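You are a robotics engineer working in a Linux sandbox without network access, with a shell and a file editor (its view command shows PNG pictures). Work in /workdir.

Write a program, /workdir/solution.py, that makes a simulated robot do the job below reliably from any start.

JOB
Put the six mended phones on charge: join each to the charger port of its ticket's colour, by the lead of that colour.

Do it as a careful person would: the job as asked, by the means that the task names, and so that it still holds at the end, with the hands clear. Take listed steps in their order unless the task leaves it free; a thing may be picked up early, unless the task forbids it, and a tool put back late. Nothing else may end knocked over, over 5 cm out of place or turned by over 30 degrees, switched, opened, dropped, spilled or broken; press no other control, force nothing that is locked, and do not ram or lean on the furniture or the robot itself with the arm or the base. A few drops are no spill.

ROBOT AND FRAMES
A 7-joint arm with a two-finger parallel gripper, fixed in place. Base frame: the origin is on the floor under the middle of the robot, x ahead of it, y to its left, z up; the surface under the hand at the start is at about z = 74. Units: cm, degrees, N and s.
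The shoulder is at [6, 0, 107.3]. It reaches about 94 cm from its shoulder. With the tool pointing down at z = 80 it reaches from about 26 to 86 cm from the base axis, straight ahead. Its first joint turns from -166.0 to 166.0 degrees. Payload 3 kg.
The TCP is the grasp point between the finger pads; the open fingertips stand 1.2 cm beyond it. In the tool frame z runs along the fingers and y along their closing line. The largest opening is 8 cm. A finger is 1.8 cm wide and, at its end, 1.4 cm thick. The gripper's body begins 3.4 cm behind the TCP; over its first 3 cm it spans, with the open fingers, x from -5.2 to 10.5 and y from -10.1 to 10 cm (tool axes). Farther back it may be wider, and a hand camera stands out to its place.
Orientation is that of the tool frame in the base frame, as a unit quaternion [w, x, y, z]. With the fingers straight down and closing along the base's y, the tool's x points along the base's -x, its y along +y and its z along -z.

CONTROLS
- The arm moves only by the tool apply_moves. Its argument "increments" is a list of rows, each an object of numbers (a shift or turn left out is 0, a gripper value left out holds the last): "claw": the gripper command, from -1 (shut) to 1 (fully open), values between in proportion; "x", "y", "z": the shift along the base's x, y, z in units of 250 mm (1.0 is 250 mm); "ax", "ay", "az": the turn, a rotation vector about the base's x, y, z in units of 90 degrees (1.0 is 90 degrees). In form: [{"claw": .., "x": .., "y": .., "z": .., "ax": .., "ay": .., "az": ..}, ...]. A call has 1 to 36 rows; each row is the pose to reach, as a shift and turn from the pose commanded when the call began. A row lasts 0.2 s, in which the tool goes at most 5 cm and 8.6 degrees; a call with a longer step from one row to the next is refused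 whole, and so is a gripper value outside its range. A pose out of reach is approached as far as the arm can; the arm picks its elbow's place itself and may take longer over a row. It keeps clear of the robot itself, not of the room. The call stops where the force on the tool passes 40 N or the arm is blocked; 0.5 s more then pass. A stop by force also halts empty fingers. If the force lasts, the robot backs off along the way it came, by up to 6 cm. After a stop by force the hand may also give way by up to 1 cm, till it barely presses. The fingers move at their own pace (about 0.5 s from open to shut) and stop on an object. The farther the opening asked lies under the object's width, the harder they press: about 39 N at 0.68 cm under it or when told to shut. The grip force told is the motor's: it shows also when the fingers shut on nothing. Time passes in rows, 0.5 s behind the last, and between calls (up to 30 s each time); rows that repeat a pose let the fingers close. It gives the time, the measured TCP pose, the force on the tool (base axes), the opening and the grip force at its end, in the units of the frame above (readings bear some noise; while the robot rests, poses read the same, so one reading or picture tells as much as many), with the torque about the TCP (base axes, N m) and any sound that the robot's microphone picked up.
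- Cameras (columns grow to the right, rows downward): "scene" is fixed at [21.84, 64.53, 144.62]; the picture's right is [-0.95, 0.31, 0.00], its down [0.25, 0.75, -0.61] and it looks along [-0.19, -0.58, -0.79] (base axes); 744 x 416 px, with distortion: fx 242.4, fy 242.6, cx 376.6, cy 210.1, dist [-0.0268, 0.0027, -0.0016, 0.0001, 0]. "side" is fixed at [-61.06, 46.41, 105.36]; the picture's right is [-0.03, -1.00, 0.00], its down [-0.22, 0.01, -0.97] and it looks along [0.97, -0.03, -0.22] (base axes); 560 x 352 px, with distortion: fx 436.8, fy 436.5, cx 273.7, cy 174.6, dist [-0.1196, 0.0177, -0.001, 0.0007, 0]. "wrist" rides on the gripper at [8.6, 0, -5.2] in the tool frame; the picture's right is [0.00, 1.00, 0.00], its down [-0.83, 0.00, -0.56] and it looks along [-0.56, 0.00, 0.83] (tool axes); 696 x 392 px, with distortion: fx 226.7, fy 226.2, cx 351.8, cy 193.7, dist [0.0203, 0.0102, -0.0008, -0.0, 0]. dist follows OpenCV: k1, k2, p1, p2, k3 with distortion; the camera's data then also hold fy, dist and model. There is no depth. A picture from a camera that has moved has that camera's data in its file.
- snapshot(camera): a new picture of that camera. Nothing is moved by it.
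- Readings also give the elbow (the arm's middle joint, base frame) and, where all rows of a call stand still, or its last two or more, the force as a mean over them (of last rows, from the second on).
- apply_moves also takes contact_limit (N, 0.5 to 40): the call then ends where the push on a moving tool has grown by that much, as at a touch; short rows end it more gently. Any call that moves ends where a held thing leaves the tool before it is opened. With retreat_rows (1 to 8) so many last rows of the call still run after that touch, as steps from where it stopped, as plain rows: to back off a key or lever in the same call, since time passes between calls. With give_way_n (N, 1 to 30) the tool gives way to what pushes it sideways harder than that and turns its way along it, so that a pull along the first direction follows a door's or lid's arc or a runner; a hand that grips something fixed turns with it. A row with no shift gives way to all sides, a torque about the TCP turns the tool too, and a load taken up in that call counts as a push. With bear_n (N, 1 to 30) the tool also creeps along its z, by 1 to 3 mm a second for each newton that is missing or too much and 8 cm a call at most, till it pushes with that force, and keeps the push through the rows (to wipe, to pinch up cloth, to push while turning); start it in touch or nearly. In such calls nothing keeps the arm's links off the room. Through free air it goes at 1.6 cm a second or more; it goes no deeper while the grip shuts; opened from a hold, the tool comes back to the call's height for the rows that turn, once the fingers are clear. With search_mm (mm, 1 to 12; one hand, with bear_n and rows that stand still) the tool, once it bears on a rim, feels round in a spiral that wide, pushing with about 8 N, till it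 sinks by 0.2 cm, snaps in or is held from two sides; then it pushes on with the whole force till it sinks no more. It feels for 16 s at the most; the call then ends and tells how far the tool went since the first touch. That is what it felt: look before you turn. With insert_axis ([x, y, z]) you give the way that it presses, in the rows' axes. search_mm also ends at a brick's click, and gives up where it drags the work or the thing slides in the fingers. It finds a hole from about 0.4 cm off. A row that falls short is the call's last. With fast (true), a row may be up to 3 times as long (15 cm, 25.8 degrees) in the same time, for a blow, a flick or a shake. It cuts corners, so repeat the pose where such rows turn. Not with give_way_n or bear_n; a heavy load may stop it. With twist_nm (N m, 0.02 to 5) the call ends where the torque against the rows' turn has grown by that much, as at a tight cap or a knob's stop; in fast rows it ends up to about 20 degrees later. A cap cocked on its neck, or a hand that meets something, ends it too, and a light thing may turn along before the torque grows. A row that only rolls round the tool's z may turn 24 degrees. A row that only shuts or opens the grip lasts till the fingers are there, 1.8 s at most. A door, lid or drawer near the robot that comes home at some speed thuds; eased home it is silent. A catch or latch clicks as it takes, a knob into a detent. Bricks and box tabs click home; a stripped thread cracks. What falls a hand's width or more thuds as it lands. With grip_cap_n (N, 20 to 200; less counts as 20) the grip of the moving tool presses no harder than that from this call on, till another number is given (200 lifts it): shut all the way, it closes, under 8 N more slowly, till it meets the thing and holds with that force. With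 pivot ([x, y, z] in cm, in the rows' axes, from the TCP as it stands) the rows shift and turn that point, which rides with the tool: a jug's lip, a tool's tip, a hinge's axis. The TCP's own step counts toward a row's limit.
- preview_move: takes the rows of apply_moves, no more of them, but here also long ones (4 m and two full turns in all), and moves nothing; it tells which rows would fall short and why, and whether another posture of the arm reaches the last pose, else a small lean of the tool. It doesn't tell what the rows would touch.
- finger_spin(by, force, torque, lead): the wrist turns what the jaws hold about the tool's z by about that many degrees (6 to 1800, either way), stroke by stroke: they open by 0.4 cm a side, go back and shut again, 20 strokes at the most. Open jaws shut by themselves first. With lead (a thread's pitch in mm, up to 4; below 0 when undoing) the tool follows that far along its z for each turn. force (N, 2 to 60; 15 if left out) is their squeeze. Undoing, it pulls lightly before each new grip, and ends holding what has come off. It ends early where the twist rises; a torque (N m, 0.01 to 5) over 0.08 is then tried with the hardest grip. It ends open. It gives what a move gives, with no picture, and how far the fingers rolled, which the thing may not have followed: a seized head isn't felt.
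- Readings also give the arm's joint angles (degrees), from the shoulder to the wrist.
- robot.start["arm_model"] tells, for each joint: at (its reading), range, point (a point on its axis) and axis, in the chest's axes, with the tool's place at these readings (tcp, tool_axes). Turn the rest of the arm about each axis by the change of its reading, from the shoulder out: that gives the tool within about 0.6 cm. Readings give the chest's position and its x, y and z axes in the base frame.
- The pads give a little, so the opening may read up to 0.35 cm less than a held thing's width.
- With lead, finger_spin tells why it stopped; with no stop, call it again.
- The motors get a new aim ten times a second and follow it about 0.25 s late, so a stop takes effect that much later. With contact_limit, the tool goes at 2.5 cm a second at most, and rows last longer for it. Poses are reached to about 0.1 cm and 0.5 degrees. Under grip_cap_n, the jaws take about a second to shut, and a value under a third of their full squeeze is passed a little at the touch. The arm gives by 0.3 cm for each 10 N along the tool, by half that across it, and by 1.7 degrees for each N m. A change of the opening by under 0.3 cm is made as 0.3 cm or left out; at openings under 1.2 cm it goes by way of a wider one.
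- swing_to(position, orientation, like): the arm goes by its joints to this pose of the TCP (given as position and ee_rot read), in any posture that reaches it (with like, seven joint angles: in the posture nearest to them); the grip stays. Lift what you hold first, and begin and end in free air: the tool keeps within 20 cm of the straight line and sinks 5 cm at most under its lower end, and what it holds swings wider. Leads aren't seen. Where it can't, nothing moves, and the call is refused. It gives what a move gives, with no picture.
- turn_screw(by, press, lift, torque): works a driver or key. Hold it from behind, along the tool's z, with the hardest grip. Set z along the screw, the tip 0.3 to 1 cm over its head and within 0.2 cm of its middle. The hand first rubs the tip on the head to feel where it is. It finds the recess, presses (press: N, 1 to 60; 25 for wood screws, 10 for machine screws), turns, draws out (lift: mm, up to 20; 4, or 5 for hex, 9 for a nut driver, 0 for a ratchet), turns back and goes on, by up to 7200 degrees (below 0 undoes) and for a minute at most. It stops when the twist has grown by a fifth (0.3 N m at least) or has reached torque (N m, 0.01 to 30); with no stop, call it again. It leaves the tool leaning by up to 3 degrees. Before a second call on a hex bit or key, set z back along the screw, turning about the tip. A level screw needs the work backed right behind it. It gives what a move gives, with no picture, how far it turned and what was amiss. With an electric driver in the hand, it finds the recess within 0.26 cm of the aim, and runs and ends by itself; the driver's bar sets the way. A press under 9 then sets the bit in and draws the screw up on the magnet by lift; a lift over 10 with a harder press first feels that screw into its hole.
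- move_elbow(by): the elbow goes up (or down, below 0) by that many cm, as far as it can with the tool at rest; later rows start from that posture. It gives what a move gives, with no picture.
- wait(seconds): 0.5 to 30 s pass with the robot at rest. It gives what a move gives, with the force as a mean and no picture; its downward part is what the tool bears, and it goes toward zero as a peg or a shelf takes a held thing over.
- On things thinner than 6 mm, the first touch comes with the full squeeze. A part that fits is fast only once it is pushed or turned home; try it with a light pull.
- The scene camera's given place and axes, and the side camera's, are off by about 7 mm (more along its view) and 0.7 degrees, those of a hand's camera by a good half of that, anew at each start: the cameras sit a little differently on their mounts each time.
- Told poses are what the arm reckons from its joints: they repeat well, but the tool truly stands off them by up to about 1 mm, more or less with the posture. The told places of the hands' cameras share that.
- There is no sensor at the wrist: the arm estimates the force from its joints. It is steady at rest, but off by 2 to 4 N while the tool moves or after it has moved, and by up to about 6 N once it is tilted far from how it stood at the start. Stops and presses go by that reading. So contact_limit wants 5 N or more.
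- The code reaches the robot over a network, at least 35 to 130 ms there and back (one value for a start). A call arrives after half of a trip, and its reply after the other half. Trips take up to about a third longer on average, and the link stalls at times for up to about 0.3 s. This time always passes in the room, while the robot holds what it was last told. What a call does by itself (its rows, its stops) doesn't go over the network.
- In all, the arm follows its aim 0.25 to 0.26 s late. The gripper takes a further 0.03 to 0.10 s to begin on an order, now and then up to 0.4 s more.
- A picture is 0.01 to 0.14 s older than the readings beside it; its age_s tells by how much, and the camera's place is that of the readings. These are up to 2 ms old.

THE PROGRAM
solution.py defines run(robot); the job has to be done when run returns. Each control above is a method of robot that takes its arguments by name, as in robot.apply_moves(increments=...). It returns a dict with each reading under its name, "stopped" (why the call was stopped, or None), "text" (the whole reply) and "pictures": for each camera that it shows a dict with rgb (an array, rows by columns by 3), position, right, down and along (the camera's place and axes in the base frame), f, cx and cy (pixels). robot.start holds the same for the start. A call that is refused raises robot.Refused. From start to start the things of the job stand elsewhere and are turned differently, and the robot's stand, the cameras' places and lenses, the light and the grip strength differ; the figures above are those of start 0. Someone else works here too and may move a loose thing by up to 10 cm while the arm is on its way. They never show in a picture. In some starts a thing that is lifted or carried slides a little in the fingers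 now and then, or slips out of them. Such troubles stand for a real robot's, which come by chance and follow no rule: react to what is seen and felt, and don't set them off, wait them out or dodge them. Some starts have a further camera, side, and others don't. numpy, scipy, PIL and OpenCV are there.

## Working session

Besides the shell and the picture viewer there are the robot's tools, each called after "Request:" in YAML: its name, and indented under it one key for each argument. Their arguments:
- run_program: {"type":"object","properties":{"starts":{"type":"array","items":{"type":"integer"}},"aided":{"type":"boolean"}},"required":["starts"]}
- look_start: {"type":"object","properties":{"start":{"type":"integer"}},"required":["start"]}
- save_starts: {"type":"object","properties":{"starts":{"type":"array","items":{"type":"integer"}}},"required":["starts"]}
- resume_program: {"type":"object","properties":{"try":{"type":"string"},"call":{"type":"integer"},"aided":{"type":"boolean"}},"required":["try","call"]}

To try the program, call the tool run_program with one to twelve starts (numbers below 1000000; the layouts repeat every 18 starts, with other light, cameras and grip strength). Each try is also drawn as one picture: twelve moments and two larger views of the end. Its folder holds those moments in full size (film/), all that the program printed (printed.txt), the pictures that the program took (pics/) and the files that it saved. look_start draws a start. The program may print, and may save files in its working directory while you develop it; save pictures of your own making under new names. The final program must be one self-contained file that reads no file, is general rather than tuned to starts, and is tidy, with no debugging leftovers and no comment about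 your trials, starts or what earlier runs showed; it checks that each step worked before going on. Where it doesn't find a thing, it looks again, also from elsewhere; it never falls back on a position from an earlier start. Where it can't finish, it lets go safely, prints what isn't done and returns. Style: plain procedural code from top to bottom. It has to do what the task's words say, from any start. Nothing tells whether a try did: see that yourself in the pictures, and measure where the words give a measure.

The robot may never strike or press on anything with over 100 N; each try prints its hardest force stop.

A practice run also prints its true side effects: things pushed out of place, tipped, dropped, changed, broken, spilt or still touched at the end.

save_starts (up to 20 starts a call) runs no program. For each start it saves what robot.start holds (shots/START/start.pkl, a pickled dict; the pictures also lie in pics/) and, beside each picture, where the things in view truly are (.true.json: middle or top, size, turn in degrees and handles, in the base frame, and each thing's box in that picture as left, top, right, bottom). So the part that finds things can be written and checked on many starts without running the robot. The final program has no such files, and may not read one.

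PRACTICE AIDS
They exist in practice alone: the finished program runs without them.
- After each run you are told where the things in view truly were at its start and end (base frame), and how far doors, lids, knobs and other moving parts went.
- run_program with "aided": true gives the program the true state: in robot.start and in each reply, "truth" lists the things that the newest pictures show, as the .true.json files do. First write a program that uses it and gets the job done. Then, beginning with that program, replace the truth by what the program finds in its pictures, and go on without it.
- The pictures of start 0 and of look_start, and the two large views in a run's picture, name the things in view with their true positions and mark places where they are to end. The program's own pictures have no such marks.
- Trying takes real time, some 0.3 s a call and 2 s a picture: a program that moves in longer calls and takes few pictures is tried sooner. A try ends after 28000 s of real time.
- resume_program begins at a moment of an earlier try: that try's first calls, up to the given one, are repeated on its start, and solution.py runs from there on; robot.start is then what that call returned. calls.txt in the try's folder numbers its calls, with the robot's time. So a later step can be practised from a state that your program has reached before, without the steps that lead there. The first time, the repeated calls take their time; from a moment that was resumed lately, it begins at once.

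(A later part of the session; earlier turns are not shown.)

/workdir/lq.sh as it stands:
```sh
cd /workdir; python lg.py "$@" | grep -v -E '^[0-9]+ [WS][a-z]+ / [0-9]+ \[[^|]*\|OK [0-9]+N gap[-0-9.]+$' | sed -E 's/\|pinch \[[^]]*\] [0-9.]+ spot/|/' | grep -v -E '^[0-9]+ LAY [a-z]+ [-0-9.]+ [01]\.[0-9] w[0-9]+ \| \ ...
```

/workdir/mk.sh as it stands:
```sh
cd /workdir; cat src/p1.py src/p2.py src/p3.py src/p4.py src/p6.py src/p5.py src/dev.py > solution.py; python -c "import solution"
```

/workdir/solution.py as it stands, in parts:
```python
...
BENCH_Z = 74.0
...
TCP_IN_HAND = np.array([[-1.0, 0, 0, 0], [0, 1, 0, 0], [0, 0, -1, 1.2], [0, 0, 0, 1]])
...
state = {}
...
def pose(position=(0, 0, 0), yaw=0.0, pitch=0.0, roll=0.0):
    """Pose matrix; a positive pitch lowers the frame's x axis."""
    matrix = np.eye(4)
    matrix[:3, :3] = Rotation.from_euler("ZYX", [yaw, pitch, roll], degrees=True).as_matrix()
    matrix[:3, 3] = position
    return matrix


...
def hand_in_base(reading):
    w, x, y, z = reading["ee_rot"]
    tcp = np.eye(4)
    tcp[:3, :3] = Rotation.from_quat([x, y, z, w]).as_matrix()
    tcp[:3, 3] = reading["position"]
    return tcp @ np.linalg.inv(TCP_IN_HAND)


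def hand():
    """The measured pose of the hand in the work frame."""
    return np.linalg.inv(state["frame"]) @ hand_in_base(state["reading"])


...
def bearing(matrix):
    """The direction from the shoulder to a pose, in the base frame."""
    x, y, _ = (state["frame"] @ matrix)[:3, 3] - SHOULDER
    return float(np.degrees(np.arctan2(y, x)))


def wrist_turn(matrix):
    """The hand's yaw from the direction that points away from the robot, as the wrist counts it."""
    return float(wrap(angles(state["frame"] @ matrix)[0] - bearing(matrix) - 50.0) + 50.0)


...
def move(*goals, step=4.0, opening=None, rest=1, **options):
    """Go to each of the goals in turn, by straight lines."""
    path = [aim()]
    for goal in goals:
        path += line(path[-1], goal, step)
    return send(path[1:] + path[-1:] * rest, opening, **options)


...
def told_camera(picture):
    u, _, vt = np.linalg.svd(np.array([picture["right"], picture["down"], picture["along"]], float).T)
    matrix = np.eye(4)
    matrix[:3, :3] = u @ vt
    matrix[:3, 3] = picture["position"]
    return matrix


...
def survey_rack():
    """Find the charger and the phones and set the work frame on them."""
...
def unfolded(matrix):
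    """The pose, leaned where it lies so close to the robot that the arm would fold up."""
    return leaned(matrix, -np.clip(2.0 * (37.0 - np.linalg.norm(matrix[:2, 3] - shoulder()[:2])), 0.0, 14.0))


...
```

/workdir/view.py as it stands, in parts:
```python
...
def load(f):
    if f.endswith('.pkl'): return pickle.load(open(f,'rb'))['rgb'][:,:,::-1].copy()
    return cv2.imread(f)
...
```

Request:
run_program:
  starts: [27,20,30,23]

```text
start 27: the program ran to its end; ended at 1567 s after 1067 calls; force stops 2, the hardest at 40 N; side effects: none; picture: runs/023_start27/film.png
truly, at the start (base frame, cm): yellow lead middle [12.0, 41.5, 74.2]; wide yellow plug middle [22.2, 48.6, 74.4], turned -67.0 degrees; slim yellow plug middle [24.2, 43.8, 74.3], turned -67.0 degrees; red lead middle [-7.9, 66.8, 74.2]; wide red plug middle [2.9, 73.0, 74.4], turned -72.0 degrees; slim red plug middle [4.5, 68.0, 74.3], turned -72.0 degrees; green lead middle [30.2, 19.2, 74.4]; wide green plug middle [34.6, 31.3, 74.4], turned -33.0 degrees; slim green plug middle [39.2, 27.3, 74.3], turned -31.0 degrees; purple lead middle [1.2, 48.8, 74.2]; wide purple plug middle [7.8, 59.3, 74.4], turned -44.0 degrees; slim purple plug middle [11.5, 55.6, 74.3], turned -44.0 degrees; orange lead middle [30.8, 16.6, 74.3]; wide orange plug middle [40.9, 23.8, 74.5], turned -59.0 degrees; slim orange plug middle [42.9, 19.0, 74.3], turned -63.0 degrees; blue lead middle [28.9, 31.5, 74.2]
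truly, at the end (base frame, cm): yellow lead middle [14.7, 59.3, 76.0]; wide yellow plug middle [30.9, 54.2, 76.4], turned -43.0 degrees; slim yellow plug middle [9.3, 75.8, 76.6], turned -37.0 degrees; red lead middle [13.3, 57.2, 75.0]; wide red plug middle [26.4, 58.7, 76.4], turned -49.0 degrees; slim red plug middle [15.3, 69.9, 76.6], turned -42.0 degrees; green lead middle [20.1, 50.6, 75.2]; wide green plug middle [33.0, 52.1, 76.4], turned -48.0 degrees; slim green plug middle [21.5, 63.6, 76.6], turned -36.0 degrees; purple lead middle [31.8, 36.5, 75.1]; wide purple plug middle [37.5, 47.6, 76.4], turned -42.0 degrees; slim purple plug middle [42.6, 42.5, 76.6], turned -45.0 degrees; orange lead middle [32.1, 39.3, 75.3]; wide orange plug middle [28.7, 56.4, 76.4], turned -42.0 degrees; slim orange plug middle [48.6, 36.6, 76.6], turned -47.0 degrees; blue lead middle [37.5, 34.0, 75.4]
home 12 t 1566.8

start 20: the program ran to its end; ended at 1406 s after 1014 calls; force stops 0; side effects: none; picture: runs/023_start20/film.png
truly, at the start (base frame, cm): yellow lead middle [19.7, 44.1, 74.3]; wide yellow plug middle [19.8, 56.5, 74.4], turned -13.0 degrees; slim yellow plug middle [24.9, 55.4, 74.3], turned -11.0 degrees; red lead middle [-4.8, 66.0, 74.4]; wide red plug middle [-1.6, 77.5, 74.4], turned -35.0 degrees; slim red plug middle [3.6, 75.8, 74.3], turned -31.0 degrees; green lead middle [30.0, 31.3, 74.2]; wide green plug middle [37.3, 41.4, 74.4], turned -48.0 degrees; slim green plug middle [40.7, 37.5, 74.3], turned -48.0 degrees; purple lead middle [-3.5, 61.4, 74.2]; wide purple plug middle [7.0, 68.6, 74.4], turned -67.0 degrees; slim purple plug middle [8.5, 63.6, 74.3], turned -65.0 degrees; orange lead middle [46.9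, 16.1, 74.2]; wide orange plug middle [46.5, 28.6, 74.4], turned -10.0 degrees; slim orange plug middle [51.6, 27.6, 74.3], turned -10.0 degrees; blue lead middle [18.7, 41.5, 74.4]
truly, at the end (base frame, cm): yellow lead middle [10.7, 62.7, 76.1]; wide yellow plug middle [27.2, 57.8, 76.4], turned -45.0 degrees; slim yellow plug middle [5.8, 79.4, 76.6], turned -37.0 degrees; red lead middle [9.9, 61.1, 75.0]; wide red plug middle [22.9, 62.3, 76.4], turned -46.0 degrees; slim red plug middle [11.9, 73.3, 76.6], turned -38.0 degrees; green lead middle [18.0, 53.9, 75.9]; wide green plug middle [29.6, 55.6, 76.4], turned 137.0 degrees; slim green plug middle [18.0, 67.2, 76.6], turned 143.0 degrees; purple lead middle [28.5, 39.8, 75.1]; wide purple plug middle [33.9, 51.3, 76.4], turned -44.0 degrees; slim purple plug middle [39.0, 46.1, 76.6], turned -44.0 degrees; orange lead middle [27.9, 43.4, 74.9]; wide orange plug middle [25.0, 60.1, 76.3], turned -49.0 degrees; slim orange plug middle [45.0, 40.2, 76.6], turned -54.0 degrees; blue lead middle [34.2, 36.9, 75.5]
home 12 t 1405.5

start 30: the program ran to its end; ended at 1340 s after 886 calls; force stops 0; side effects: none; picture: runs/023_start30/film.png
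truly, at the start (base frame, cm): yellow lead middle [39.9, 8.6, 74.2]; wide yellow plug middle [52.2, 6.7, 74.4], turned -111.0 degrees; slim yellow plug middle [50.3, 1.8, 74.3], turned -111.0 degrees; red lead middle [30.2, 33.2, 74.2]; wide red plug middle [41.9, 28.9, 74.4], turned -122.0 degrees; slim red plug middle [39.1, 24.5, 74.3], turned -122.0 degrees; green lead middle [32.1, -16.9, 74.2]; wide green plug middle [43.2, -11.5, 74.4], turned -76.0 degrees; slim green plug middle [44.5, -16.5, 74.3], turned -76.0 degrees; purple lead middle [36.4, 21.3, 74.2]; wide purple plug middle [47.6, 15.9, 74.4], turned -128.0 degrees; slim purple plug middle [44.4, 11.8, 74.3], turned -128.0 degrees; orange lead middle [35.9, -38.5, 74.2]; wide orange plug middle [46.2, -31.5, 74.4], turned -68.0 degrees; slim orange plug middle [48.1, -36.3, 74.3], turned -68.0 degrees; blue lead middle [38.0, -6.6, 74.2]
truly, at the end (base frame, cm): yellow lead middle [46.9, 16.6, 76.0]; wide yellow plug middle [55.1, 1.5, 76.4], turned -90.0 degrees; slim yellow plug middle [55.2, 32.0, 76.6], turned -82.0 degrees; red lead middle [44.9, 16.1, 75.1]; wide red plug middle [55.1, 7.9, 76.4], turned -94.0 degrees; slim red plug middle [55.3, 23.5, 76.6], turned -88.0 degrees; green lead middle [45.4, 6.0, 75.2]; wide green plug middle [55.2, -1.6, 76.3], turned -87.0 degrees; slim green plug middle [55.2, 14.9, 76.6], turned -87.0 degrees; purple lead middle [43.3, -11.5, 75.1]; wide purple plug middle [55.2, -7.8, 76.4], turned -88.0 degrees; slim purple plug middle [55.3, -15.0, 76.6], turned -90.0 degrees; orange lead middle [45.6, -9.3, 75.0]; wide orange plug middle [55.2, 4.8, 76.4], turned -94.0 degrees; slim orange plug middle [55.3, -23.5, 76.6], turned -93.0 degrees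; blue lead middle [45.8, -17.4, 75.6]
home 12 t 1340.1

start 23: the program ran to its end; ended at 1453 s after 959 calls; force stops 0; side effects: none; picture: runs/023_start23/film.png
truly, at the start (base frame, cm): yellow lead middle [15.7, 47.5, 74.3]; wide yellow plug middle [25.9, 54.6, 74.4], turned -66.0 degrees; slim yellow plug middle [27.9, 49.8, 74.3], turned -67.0 degrees; red lead middle [-5.3, 60.4, 74.2]; wide red plug middle [3.3, 69.4, 74.4], turned -56.0 degrees; slim red plug middle [6.2, 65.1, 74.3], turned -56.0 degrees; green lead middle [26.6, 21.3, 74.2]; wide green plug middle [31.9, 32.6, 74.4], turned -36.0 degrees; slim green plug middle [35.9, 29.4, 74.3], turned -40.0 degrees; purple lead middle [11.8, 51.6, 74.3]; wide purple plug middle [13.4, 63.7, 74.4], turned -20.0 degrees; slim purple plug middle [18.4, 62.4, 74.3], turned -19.0 degrees; orange lead middle [43.1, 12.1, 74.2]; wide orange plug middle [47.3, 23.9, 74.4], turned -32.0 degrees; slim orange plug middle [51.7, 21.1, 74.3], turned -32.0 degrees; blue lead middle [22.5, 31.0, 74.2]
truly, at the end (base frame, cm): yellow lead middle [14.3, 59.3, 76.0]; wide yellow plug middle [30.7, 54.3, 76.4], turned -50.0 degrees; slim yellow plug middle [9.3, 75.9, 76.6], turned -40.0 degrees; red lead middle [13.6, 57.0, 75.1]; wide red plug middle [26.5, 58.7, 76.4], turned -45.0 degrees; slim red plug middle [15.3, 69.8, 76.6], turned -41.0 degrees; green lead middle [18.0, 52.5, 77.5]; wide green plug middle [33.0, 52.0, 76.4], turned -46.0 degrees; slim green plug middle [21.3, 63.8, 76.6], turned -46.0 degrees; purple lead middle [32.8, 35.6, 75.1]; wide purple plug middle [37.5, 47.6, 76.4], turned -43.0 degrees; slim purple plug middle [42.6, 42.6, 76.6], turned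 -44.0 degrees; orange lead middle [31.7, 39.7, 74.9]; wide orange plug middle [28.6, 56.4, 76.3], turned -44.0 degrees; slim orange plug middle [48.6, 36.6, 76.6], turned -49.0 degrees; blue lead middle [38.1, 32.9, 75.4]
home 12 t 1452.5
```

```bash
cd /workdir; cp -r src old/src_023; sh lq.sh 023_start27 023_start20 023_start30 023_start23
```

```text
== 023_start27
2 LAY green 32.0 0.1 w28 | [-26.6 -26] -174.0 off 9.8 c 5.3 DRAG |STOP[-26.61 -26.21 0.3] |STOP[-23.84 -25.04 0.22]
3 LAY orange -32.5 0.2 w35 | [-23.8 -27.7] 158.0 off 13.7 c 3.8 DRAG |STOP!15: the arm was blocked (forearm on[-25.53 -26.81 6.28] |STOP!4: the arm was blocked (forearm on[-25.35 -27.12 5.37]
4 LAY orange -32.5 0.2 w42 | [-24.9 -21.9] -22.0 off 12.1 c 4.9 DRAG |G0.14
5 LAY green 32.0 0.1 w49 | [-29.2 -30.5] 130.0 off 0.6 c 0.6 90.0 |STOP!9.3] [-30 32 0.5] [-1.2 -0.5 0.4][-28.48 31.95 9.3] |STOP!9.16] [-28.48 31.95 1] [-1.2 -0.4 0.9][-28.48 31.96 9.16] |UW 132 9
6 LAY purple -32.5 6.4 w56 | [-31.2 15.8] 177.0 off 0.1 c 0.2 90.0 |STOP[-31.23 15.61 0.05]
7 Wpurple / 10 [-11.7 -33 0.4] [10 0 0] w63 |P7.95 e-2.75 h-0.2 |DP[14.0 8.8 6.5 6.1 9.3 12.6 14.5 14.6 14.0 13.9 13.2 12.8 12.3 12.0 12.2 12.0 12.1 11.8 11.8 12.2] 6.0 |G0.36
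8 Spurple / 10 [-14.1 -41.6 0.3] [-20 0 0] w72 |P1.56 e1.25 h-0.3 |no grasp pose
9 LAY purple -26.0 5.1 w79 | [-31.2 -30.7] 51.0 off 0.4 c 0.3 90.0 |G0.13 |STOP!1: the force on the tool passed[-30.13 -25.99 0.57]
10 Wpurple / 10 [-10.1 -23 0.4] [-10 0 0] w86 |P1.5 e-2.0 h-0.8 |OK 11N gap0.0
11 Spurple / 9 [-10.6 -29 0.3] [-40 0 0] w94 |P2.66 e2.5 h-0.3 |H dx-0.27 dz-0.04 p2 r-1 s0.66 c0.0 g1.14 w |OK 8N gap-0.01
17 LAY orange -32.0 0.0 w141 | [-29.7 -26.8] 90.0 off 0.4 c 0.0 90.0 |STOP[-29.71 -26.76 0.05] |G0.12 |STOP!1: the force on the tool passed[-30.13 -32.02 0.52]
== 023_start20
0 LAY red 35.0 0.9 w17 | [-21.5 26] -157.0 off 5.7 c 3.0 90.0
5 LAY purple -32.5 0.2 w56 | [-28.6 29.7] 61.0 off 0.5 c 0.2 90.0 |G0.25
8 LAY green 32.0 0.0 w79 | [-23.3 -21.6] 173.0 off 0.2 c 0.3 90.0 |G0.25
12 Wblue / 4 [-12.9 -27.7 0.4] [-30 0 0] w109 |I z0.66 p-2 r-42 s0.75 |P42.27 e-2.75 h-0.8 |DP[31.4 26.2 26.3 20.5 14.3 7.0 1.5 0.4 0.6 0.8 0.9 1.1 2.5 3.3 4.0 3.1 3.2 4.1 4.5 4.5] 40.3 |drag [-18.8 -25] [-1.7 3.6 -0] 2.0
13 Sblue / 4 [-10.7 -27.1 0.3] [0 0 0] w118 |P14.09 e0.25 h-0.3 |DP[102.4 74.5 46.1 25.7 12.6 12.9 29.4 34.0 31.7 27.3 12.3 3.0 2.2 1.9 1.2 1.1 1.3 1.2 1.6 1.6] 12.1 |drag [-20.9 -27.8] [-0.8 -5.9 -0] 0.3
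14 LAY blue -36.0 6.1 w127 | [-32 -34] -3.0 off 3.4 c 0.6 -90.0
17 LAY yellow 32.0 0.0 w150 | [-19 -29.7] 160.0 off 0.7 c 0.1 90.0 |G0.25
19 Wyellow / 1 [-9.1 36.8 0.4] [-10 0 0] w165 |STOP[-2.64 1.56 2.62] |landed 0.0 0.0 [-0.07 0.05 0.45] |OK 8N gap0.13
== 023_start30
0 LAY red 32.0 0.0 w14 | [-32.2 39.3] 9.0 off 2.2 c 0.5 90.0 |STOP!22.7] [-12 48.51 24] [0.3 1.5 0.6][-13.01 47.21 22.7] |STOP!22.84] [-12 48.51 24] [-0.2 1.4 -0.8][-12.89 47.12 22.84]
1 Sred / 12 [-7.8 31.8 0.3] [0 0 0] w21 |OK 9N gap-0.03 |STOP!23.07] [-12 48.51 24] [0.3 1.7 0.2][-11.27 46.84 23.07] |STOP!23.04] [-12 48.51 24] [0.5 0.6 0.3][-11.27 46.85 23.04]
2 Wred / 11 [-11.5 38.8 0.4] [30 0 0] w29 |OK 12N gap0.15 |STOP!23.47] [-12 48.51 24] [1.1 0.2 0.8][-11.63 46.93 23.47] |STOP!23.48] [-12 48.51 24] [1.6 1.3 1][-11.56 46.98 23.48]
3 LAY green 32.5 0.2 w37 | [-32.5 -20.3] 133.0 off 1.9 c 0.3 90.0 |STOP!6.32] [-32.47 -20.32 3.6] [0.9 1 0.9][-32.35 -20.1 6.32] |STOP!6.31] [-32.47 -20.32 0.1] [1 1 0.8][-32.35 -20.1 6.31] |STOP!9.96] [-12 48.51 24] [0.9 0.4 -0.1][-32.23 -19.27 9.96] |STOP!9.
9 LAY blue -32.0 0.0 w83 | [-27.5 -5.7] 101.0 off 0.4 c 0.2 90.0 |STOP!6.15] [-27.52 -5.66 3.6] [0.1 0.4 0.1][-27.1 -5.42 6.15] |UW 93 8
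10 Wblue / 6 [-14 -29.4 0.4] [-30 0 0] w90 |H dx0.12 dz-0.08 p-6 r-0 s0.74 c0.0 g1.5 w |OK 24N gap-0.07
12 LAY green 32.5 0.2 w106 | [-32.2 -16.2] 29.0 off 3.5 c 1.9 90.0
13 Sgreen / 4 [-8.4 33 0.3] [10 0 0] w113 |H dx0.04 dz-0.01 p0 r0 s0.48 c0.0 g1.11 w |OK 8N gap0.07
15 LAY yellow 32.0 0.1 w129 | [-25.1 11.7] 70.0 off 0.3 c 0.2 90.0 |STOP[-25.01 11.69 0.07] |UW -73 8
17 Wyellow / 1 [-8.1 36.2 0.4] [-10 0 0] w144 |STOP[-2.69 1.42 2.66] |landed 0.0 0.0 [-0.02 -0.06 0.42] |STOP[-3.77 0.81 2.26] |OK 9N gap0.04
== 023_start23
2 LAY purple -32.5 0.2 w28 | [-19.6 8.8] 28.0 off 6.0 c 3.5 -90.0
7 LAY green 32.0 0.0 w67 | [-32 -22.2] -174.0 off 5.8 c 0.5 DRAG |STOP!6.33] [-31.99 -22.21 3.6] [0.4 0.9 -2.3][-31.14 -21.62 6.33] |STOP!5.78] [-31.99 -22.21 0.1] [1.2 0.2 -1.5][-31.09 -21.66 5.78] |STOP!7.12] [-31.09 -21.66 9.28] [1.7 -1.1 -2.2][-30.87 -21.6
8 LAY blue -32.0 0.0 w74 | [-31.4 -13.5] 132.0 off 0.7 c 0.3 90.0 |G0.25 |UW 127 -5
11 LAY green 32.0 0.0 w97 | [-31.1 -22.1] -172.0 off 6.7 c 0.9 DRAG |STOP!6.29] [-31.11 -22.11 3.6] [0.4 -1.8 -1.5][-30.6 -21.55 6.29] |STOP!4.82] [-31.11 -22.11 0.1] [0 0.1 0][-30.49 -21.68 4.82] |STOP!5.4] [-30.49 -21.68 8.32] [-0.4 -1.3 -0.9][-30.32 -21.59 
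12 LAY green 32.0 0.0 w104 | [-30 -21.9] -169.0 off 7.9 c 1.6 DRAG |STOP!6.29] [-30 -21.94 3.6] [1.6 -1.2 -2.8][-29.87 -21.52 6.29] |STOP!6.29] [-30 -21.94 0.1] [1.7 -1.1 -2.7][-29.86 -21.53 6.29]
13 LAY yellow 32.0 0.0 w111 | [-25.8 9.9] 74.0 off 0.6 c 0.3 90.0 |G0.28
15 Wyellow / 3 [-8.4 36.2 0.4] [-20 0 0] w126 |STOP[-2.58 1.67 2.7] |landed 0.0 0.0 [-0 0.06 0.5] |OK 14N gap0.08
16 Sgreen / 2 [-33.5 -17 0.6] [20 0 90] w134 |not there []
17 Wgreen / 2 [-15.3 -19.5 0.8] [10 0 90] w141 |I z0.45 p0 r-3 s0.55 |P54.82 e3.5 h-0.8 |DP[43.8 31.3 20.5 13.4 18.3 31.4 31.5 28.8 21.9 6.2 0.9 0.7 0.8 0.8 0.8 0.9 1.0 1.0 1.1 1.1] 52.8 |drag [-24 -15.5] [-1.3 -5.9 -0] 14.0
18 LAY green 36.0 6.8 w152 | [-32.3 -28] 26.0 off 5.3 c 1.5 DRAG |G0.25 |UW 126 -5
19 LAY green 36.0 6.8 w159 | [-31.8 -31.9] 150.0 off 1.0 c 0.6 90.0
```

```bash
cd /workdir && grep -h -E 'STOP.*(blocked|passed)' runs/023_start27/log.txt | cut -c1-330; python - <<'E'
import numpy as np
np.set_printoptions(suppress=True,linewidth=200)
import re
def show(run,pat,k0,k1,which=0):
    j=np.loadtxt(f'runs/{run}/joints.txt')
    i=[i for i in range(len(j)) if np.abs(j[i,8:11]-pat).max()<0.12][which]
    print(run); print(j[i-k0:i+k1])
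show('023_start27',[-30.13,-32.02,0.52],2,4)
show('023_start27',[-25.53,-26.81,6.28],4,2)
show('023_start30',[-13.01,47.21,22.7],3,1)
E
```

```text
  STOP stopped in row 15: the arm was blocked (forearm on something outside); the commanded pose is now the measured one [-25.53 -26.81   6.28] [-23.87 -27.82   3.6 ] [ 0.3 -0.6 -0.6]
  STOP stopped in row 4: the arm was blocked (forearm on something outside); the commanded pose is now the measured one [-25.35 -27.12   5.37] [-23.87 -27.82   0.1 ] [0.6 0.1 0.3]
  STOP stopped in row 1: the force on the tool passed its limit at 40 N (the readings are from after the stop); the commanded pose is now the measured one [-30.13 -25.99   0.57] [-30.  -26.    0.5] [-2.1  0.2  5.8]
  STOP stopped in row 1: the force on the tool passed its limit at 40 N (the readings are from after the stop); the commanded pose is now the measured one [-30.13 -32.02   0.52] [-30.  -32.    0.5] [-2.5  1.1  6.5]
023_start27
[[1204.    90.5  -15.5  -58.8  133.6  -16.3   55.5  -92.7  -10.4  -32.    27.9   90.     0.    -0. ]
 [1212.4   72.4   22.6  -40.2  158.4   45.3   24.8 -146.9  -30.   -32.     0.5   89.    -6.    13. ]
 [1213.3   72.6   22.4  -40.6  158.5   44.8   25.  -146.5  -30.1  -32.     0.5   89.    -6.    13. ]
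 [1215.3   82.9   13.7  -54.9  161.9   29.3   27.3 -135.6  -30.1  -32.     4.    89.    -6.    13. ]
 [1216.7   92.5    9.9  -66.7  152.1   15.    43.7 -122.9  -25.   -32.     9.    89.    -8.    17. ]
 [1220.6  121.2   20.4  -36.1  107.9   14.    56.2  -25.9  -12.    23.1   24.    60.     0.    -0. ]]
023_start27
[[221.3  50.5  38.1  54.9 100.1 -41.1  79.9 -15.4 -17.   24.   19.   90.   20.    0. ]
 [223.9  94.7  71.8  41.3  26.4 -47.2 106.4 -24.3 -17.1  42.   19.   90.   20.   -0. ]
 [235.3 -62.2  33.9  81.9 159.  -53.4  46.7  -0.8 -27.3 -25.6   7.   27.   11.    9. ]
 [239.3 -65.   43.4  82.5 159.9 -61.9  53.6 -44.6 -28.5 -24.8   6.8  76.   -0.   14. ]
 [243.6 -65.1  47.3  80.8 159.3 -79.9  52.6 -87.7 -25.5 -26.8   6.3 129.    0.    5. ]
 [245.9 -62.6  44.1  77.5 158.9 -81.2  48.4 -91.2 -25.3 -27.1   5.4 134.    1.    5. ]]
023_start30
[[ 101.1  160.9  -47.  -120.7  147.9  -86.1   39.1   24.7  -30.1   32.1    0.4   90.    -0.    -0. ]
 [ 103.1  152.9  -46.5 -111.3  150.6  -81.    43.2   21.1  -30.1   32.     3.9   90.    -0.    -0. ]
 [ 104.5  142.5  -45.  -101.1  148.2  -69.7   47.7    8.2  -25.    32.1    9.    90.    -0.     0. ]
 [ 106.7  164.   -65.9  -90.1  107.5  -66.9   83.    27.7  -13.    47.2   22.7   62.     0.    -0. ]]
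```

```bash
cd /workdir && python - <<'E'
import numpy as np
np.set_printoptions(suppress=True,linewidth=200,precision=0)
j=np.loadtxt('runs/023_start30/joints.txt')
for r in j[:24]: print(' '.join(f'{v:5.0f}' for v in r))
j=np.loadtxt('runs/023_start27/joints.txt')
print()
for r in j[(j[:,0]>165)&(j[:,0]<225)]: print(' '.join(f'{v:5.0f}' for v in r))
E
```

```text
    3    -1   -28   -33   152   -18    54    29    38   -22    26   -48     0    -0
    6    -7   -26   -27   152   -15    52    61    38   -22    26   -83    -0    -0
   10     6   -30   -40   151   -22    55    -3    38   -22    26   -14     0     0
   12    28     2   -27   140     1    50    -0    -7    -0    16     0    12    -0
   15    14    10   -41   138     7    39   -31    -8   -22    14    -0     5    -0
   18    34    19   -31   141    24    24    32    -3     0     7   -50    -0    -0
   24    14    16   -13   142    10    22   -58    -3    -0     7    50    -0     0
   27    38     8   -12   138     6    39    22    -8    22    14    -0     5     0
   33    54    17     2   114   -13    66   -27   -17    42    19    90    20    -0
   36    45    -4    -3   142   -18    56   -37   -17    24    19    90    20     0
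   38    34   -20   -16   160   -32    51   -48   -17     6    19    90    20    -0
   40    17   -25   -33   163   -49    46   -66   -17   -12    19    90    20     0
   42    10   -12   -51   151   -50    32   -89   -17   -30    19    90    20     0
   55   102    16   -33   142    17    33   -49   -33    41     7   104     6     5
   59   108    17   -38   146    29    23    -9   -32    40     7    54     0     0
   63   111    24   -37   146    46    20    23   -32    39     4     9    -0    -0
   65   105    30   -30   142    55    18    16   -32    39     0     9    -0    -0
   66   105    30   -30   142    55    18    16   -32    39     0     9    -0    -0
   67   105    30   -30   142    55    18    16   -32    39     0     9    -0    -0
   69   105    30   -30   142    55    18    16   -32    39     0     9    -0    -0
   85   121   -17   -67   125   -18    63    55   -18    39    32     9    -0     0
   91   130   -41   -81   123   -43    71   -21    -9    32    30    90    -0    -0
  100   161   -47  -121   148   -86    39    25   -30    32     0    90    -0    -0
  101   161   -47  -121   148   -86    39    25   -30    32     0    90    -0    -0

  166    74    -8   -12   148   -28    49   -53   -17   -12    19    90    20     0
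  168    60   -12   -25   152   -39    41   -69   -17   -30    19    90    20     0
  180    85    -8   -59   168   -14    31  -164   -30   -26     8   160   -14     1
  184    81    -4   -50   167    -6    29  -118   -30   -25     7   109    -7    12
  191    44     8    -7   169    13     3  -208   -27   -26     4  -174    -0     0
  194    34    17     1   167     8    -4  -205   -27   -26     0  -174    -0     0
  195    33    17     2   167     8    -4  -205   -26   -26     0  -174     0     0
  196    33    17     2   167     8    -4  -205   -26   -26     0  -174     0     0
  197    34    17     1   167     8    -5  -204   -26   -26     0  -174     0     0
  199    35    18    -0   163    -2    -2  -194   -24   -25     0  -174     0     0
  205    35    18    -0   163    -2    -2  -194   -24   -25     0  -174     0     0
  207    30    10     3   165    -8     5  -190   -24   -25     4  -174     0     0
  208    26    -2    10   163     1    25  -197   -24   -25     9  -174    -6    -2
  215    -4   -14    40   154   -20    35   -83   -17   -30    19    90    20    -0
  217     8   -14    55   149   -11    45   -66   -17   -12    19    90    20     0
  219    17    14    67   130   -32    63   -30   -17     6    19    90    20     0
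  221    50    38    55   100   -41    80   -15   -17    24    19    90    20     0
  224    95    72    41    26   -47   106   -24   -17    42    19    90    20    -0
```

```bash
cd /workdir && sh mk.sh && cat >> solution.py <<'E'

def swing(goal):
    tcp = state["frame"] @ goal @ TCP_IN_HAND
    x, y, z, w = Rotation.from_matrix(tcp[:3, :3]).as_quat().tolist()
    t=state['reading']['time_s']; b=np.round(state['reading']['joint angles']).astype(int)
    try:
        state["reading"] = state['robot'].swing_to(position=tcp[:3,3].tolist(), orientation=[w,x,y,z], like=[bearing(goal), 0, 0, 130, 0, 50, -wrist_turn(goal)])
        state["aim_in_base"] = hand_in_base(state["reading"])
        print(goal[:3,3].round().astype(int), round(bearing(goal)), b, np.round(state['reading']['joint angles']).astype(int), round(state['reading']['time_s']-t,1), np.abs(hand()-goal)[:3,3].max().round(2), state['reading']['stopped'] or '')
    except state['robot'].Refused as e:
        print(goal[:3,3], b, e)
def run(robot):
    state.update(robot=robot, reading=robot.start, frame=pose([0, 0, BENCH_Z]), aim_in_base=hand_in_base(robot.start), home=set())
    state["told_mount"] = np.linalg.inv(hand_in_base(robot.start)) @ told_camera(robot.start["pictures"]["wrist"])
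    state["mount"] = state["told_mount"]
    survey_rack()
    move(pose([-17,24,19],90,20))
    for y in (42,24,6,-12,-30): swing(pose([-17,y,19],90,20))
    print('in place')
    for p,yaw in (([-30,35,15],10),([-10,-30,15],-40),([-10,10,15],50),([-8,30,15],-40),([-28,-22,15],100),([-8,0,15],0),([-28,10,15],130),([-18,-30,30],90),([-18,32,30],90)):
        g=unfolded(pose(p,yaw)); move(g); swing(g)
E
```

```text
(no output)
```

Request:
run_program:
  starts: [12,9]

```text
start 12: the program ran to its end; ended at 100 s after 36 calls; force stops 0; side effects: none; picture: runs/024_start12/film.png
truly, at the start (base frame, cm): yellow lead middle [40.0, 8.6, 74.2]; wide yellow plug middle [52.2, 6.7, 74.4], turned -111.0 degrees; slim yellow plug middle [50.3, 1.8, 74.3], turned -111.0 degrees; red lead middle [30.2, 33.2, 74.2]; wide red plug middle [41.9, 28.9, 74.4], turned -122.0 degrees; slim red plug middle [39.1, 24.5, 74.3], turned -122.0 degrees; green lead middle [32.1, -16.9, 74.2]; wide green plug middle [43.2, -11.5, 74.4], turned -76.0 degrees; slim green plug middle [44.5, -16.5, 74.3], turned -76.0 degrees; purple lead middle [36.4, 21.3, 74.2]; wide purple plug middle [47.6, 15.9, 74.4], turned -128.0 degrees; slim purple plug middle [44.4, 11.8, 74.3], turned -128.0 degrees; orange lead middle [35.9, -38.5, 74.2]; wide orange plug middle [46.2, -31.5, 74.4], turned -68.0 degrees; slim orange plug middle [48.1, -36.3, 74.3], turned -68.0 degrees; blue lead middle [38.0, -6.6, 74.2]
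truly, at the end (base frame, cm): yellow lead middle [40.0, 8.6, 74.2]; wide yellow plug middle [52.2, 6.7, 74.4], turned -111.0 degrees; slim yellow plug middle [50.3, 1.8, 74.3], turned -111.0 degrees; red lead middle [30.2, 33.2, 74.2]; wide red plug middle [41.9, 28.9, 74.4], turned -122.0 degrees; slim red plug middle [39.1, 24.5, 74.3], turned -122.0 degrees; green lead middle [32.1, -16.9, 74.2]; wide green plug middle [43.2, -11.5, 74.4], turned -76.0 degrees; slim green plug middle [44.5, -16.5, 74.3], turned -76.0 degrees; purple lead middle [36.4, 21.3, 74.2]; wide purple plug middle [47.6, 15.9, 74.4], turned -128.0 degrees; slim purple plug middle [44.4, 11.8, 74.3], turned -128.0 degrees; orange lead middle [35.9, -38.5, 74.2]; wide orange plug middle [46.2, -31.5, 74.4], turned -68.0 degrees; slim orange plug middle [48.1, -36.3, 74.3], turned -68.0 degrees; blue lead middle [38.0, -6.6, 74.2]
[-17  42  19] 51 [ 40  -4   1 142 -18  56 -37] [ 51  17   5 114 -14  66 -27] 2.5 0.03 
[-17  24  19] 36 [ 51  17   5 114 -14  66 -27] [ 32  -4  10 142 -17  56 -37] 2.4 0.02 
[-17   6  19] 10 [ 32  -4  10 142 -17  56 -37] [ 28 -20 -11 160 -30  50 -50] 1.4 0.02 
[-17 -12  19] -20 [ 28 -20 -11 160 -30  50 -50] [-14 -22   0 164 -33  37 -78] 2.1 0.07 
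[-17 -30  19] -42 [-14 -22   0 164 -33  37 -78] [ -62   -9   22  153  -30   25 -103] 2.2 0.03 
in place
[-30  35  15] 60 [-16 -25  81 152  41  40  20] [ 58  -6   2 155   0  31  50] 3.1 0.03 
[-10 -30  15] -36 [  9  12 -45 136  14  37  -6] [-25   8 -11 136   3  36   1] 1.8 0.03 
[-10  10  15] 14 [  2  -4  12 153   1  31 -36] [ 13  -4   0 153   0  31 -36] 1.2 0.03 
[-8 30 15] 35 [ 27  11   8 133  -3  36  77] [ 47  11 -11 133   4  36  73] 1.4 0.03 
[-28 -22  15] -44 [  18  -37  -70  160  -43   56 -112] [ -17  -18  -30  163  -13   44 -135] 2.0 0.03 
[-8  0 15] 0 [ -8  -3   8 152   1  31  -1] [ -8  -3   8 152   1  31  -1] 1.2 0.03 
[-28  10  15] 24 [  21  -28    4  173    2   49 -107] [  -7  -33   38  172   25   53 -124] 1.8 0.04 
[-18 -30  30] -43 [ -49  -17    6  140    2   57 -135] [ -42  -17   -1  140    0   57 -132] 1.1 0.03 
[-18  32  30] 44 [-12 -24  54 136  22  61 -63] [ 43 -14   1 137   0  57 -46] 2.5 0.04

start 9: the program ran to its end; ended at 93 s after 36 calls; force stops 0; side effects: none; picture: runs/024_start9/film.png
truly, at the start (base frame, cm): yellow lead middle [12.0, 41.5, 74.2]; wide yellow plug middle [22.2, 48.6, 74.4], turned -67.0 degrees; slim yellow plug middle [24.2, 43.8, 74.3], turned -67.0 degrees; red lead middle [-7.9, 66.8, 74.2]; wide red plug middle [2.9, 73.0, 74.4], turned -72.0 degrees; slim red plug middle [4.5, 68.0, 74.3], turned -72.0 degrees; green lead middle [30.2, 19.2, 74.4]; wide green plug middle [34.6, 31.3, 74.4], turned -33.0 degrees; slim green plug middle [39.2, 27.3, 74.3], turned -31.0 degrees; purple lead middle [1.2, 48.8, 74.2]; wide purple plug middle [7.8, 59.3, 74.4], turned -44.0 degrees; slim purple plug middle [11.5, 55.6, 74.3], turned -44.0 degrees; orange lead middle [30.8, 16.6, 74.3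]; wide orange plug middle [40.9, 23.8, 74.5], turned -59.0 degrees; slim orange plug middle [42.9, 19.0, 74.3], turned -63.0 degrees; blue lead middle [28.9, 31.5, 74.2]
truly, at the end (base frame, cm): yellow lead middle [12.0, 41.5, 74.2]; wide yellow plug middle [22.2, 48.6, 74.4], turned -67.0 degrees; slim yellow plug middle [24.2, 43.8, 74.3], turned -67.0 degrees; red lead middle [-7.9, 66.8, 74.2]; wide red plug middle [2.9, 73.0, 74.4], turned -72.0 degrees; slim red plug middle [4.5, 68.0, 74.3], turned -72.0 degrees; green lead middle [30.2, 19.2, 74.4]; wide green plug middle [34.6, 31.3, 74.4], turned -33.0 degrees; slim green plug middle [39.2, 27.3, 74.3], turned -31.0 degrees; purple lead middle [1.2, 48.8, 74.2]; wide purple plug middle [7.8, 59.3, 74.4], turned -44.0 degrees; slim purple plug middle [11.5, 55.6, 74.3], turned -44.0 degrees; orange lead middle [30.8, 16.6, 74.3]; wide orange plug middle [40.9, 23.8, 74.5], turned -59.0 degrees; slim orange plug middle [42.9, 19.0, 74.3], turned -63.0 degrees; blue lead middle [28.9, 31.5, 74.2]
[-17  42  19] 102 [ 79  26  20 102 -22  71 -27] [103  64   6  36 -15  98 -29] 2.7 0.04 
[-17  24  19] 92 [103  64   6  36 -15  98 -29] [ 93  25   4 102 -15  70 -32] 2.7 0.01 
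[-17   6  19] 77 [ 93  25   4 102 -15  70 -32] [ 83   5   0 132 -19  57 -41] 1.6 0.09 
[-17 -12  19] 55 [ 83   5   0 132 -19  57 -41] [ 53  -8   8 149 -24  48 -56] 1.9 0.03 
[-17 -30  19] 30 [ 53  -8   8 149 -24  48 -56] [ 14 -12  22 154 -26  36 -79] 1.8 0.03 
in place
[-30  35  15] 108 [ 70  29  40 113 -25  47  70] [106  23   2 114  -1  44  54] 1.9 0.06 
[-10 -30  15] 32 [ 68   7 -35 140   7  34  22] [ 40   5  -8 140   1  34  26] 1.7 0.02 
[-10  10  15] 77 [ 59  16  18 126  -8  39 -13] [ 79  15  -2 126   1  39 -19] 1.4 0.02 
[-8 30 15] 90 [100  37 -12  91   9  53  80] [100  37 -12  91   9  52  80] 0.8 0.05 
[-28 -22  15] 39 [ 63 -20 -26 165 -12  48 -97] [ 63 -20 -26 164 -11  48 -97] 0.8 0.04 
[-8  0 15] 66 [ 79  12 -12 132   5  37  18] [ 79  12 -12 131   5  37  18] 0.8 0.03 
[-28  10  15] 90 [ 84  -5   6 154   1  31 -86] [ 84  -5   6 154   1  31 -85] 0.9 0.05 
[-18 -30  30] 30 [ 57 -26 -26 146 -13  59 -95] [  30  -23    0  146    0   57 -105] 1.5 0.02 
[-18  32  30] 97 [ 62  22  41  97 -16  66 -28] [ 95  18   2  97  -1  65 -37] 1.9 0.06
```

```bash
cd /workdir && cat > fk.py <<'E'
import pickle,numpy as np
from scipy.spatial.transform import Rotation as R
M=pickle.load(open('/workdir/shots/0/start.pkl','rb'))['arm_model']
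def fk(q):
    T=np.eye(4); pts=[]
    for a,p,d in zip(M['axis'],M['point'],np.array(q)-M['at']):
        pts.append(T[:3,:3]@p+T[:3,3])
        G=np.eye(4); G[:3,:3]=R.from_rotvec(np.array(a)/np.linalg.norm(a)*d,degrees=True).as_matrix(); G[:3,3]=p-G[:3,:3]@p; T=T@G
    return T[:3,:3]@M['tcp']+T[:3,3], T[:3,:3]@np.array(M['tool_axes'])[2], pts
E
python - <<'E'
from fk import *
for a,b in [([-16,-25,81,152,41,40,20],[58,-6,2,155,0,31,50]),([9,12,-45,136,14,37,-6],[-25,8,-11,136,3,36,1]),([18,-37,-70,160,-43,56,-112],[-17,-18,-30,163,-13,44,-135]),([-12,-24,54,136,22,61,-63],[43,-14,1,137,0,57,-46]),([62,22,41,97,-16,66,-28],[95,18,2,97,-1,65,-37]),([-64.2,-27.8,128.3,101.8,5.8,68,-67.2],[72.3,18.8,-1.2,101.5,-16.1,69.5,-52.4])]:
    a,b=np.array(a),np.array(b); P=np.array([fk(a+(b-a)*t)[0] for t in np.linspace(0,1,21)]); d=P-P[0]
    print(d[np.linalg.norm(d,axis=1).argmax()].round(1), d[:,2].min().round(1))
E
```

```text
[-0.   1.4  4.5] 0.0
[0.7 0.2 0.7] -0.3
[ 0.2 -0.4  1.8] -0.1
[ 0.2 -0.4  2.4] 0.0
[ 0.3 -0.1 -1.5] -1.5
[-1.5 -1.4 21.8] 0.0
```

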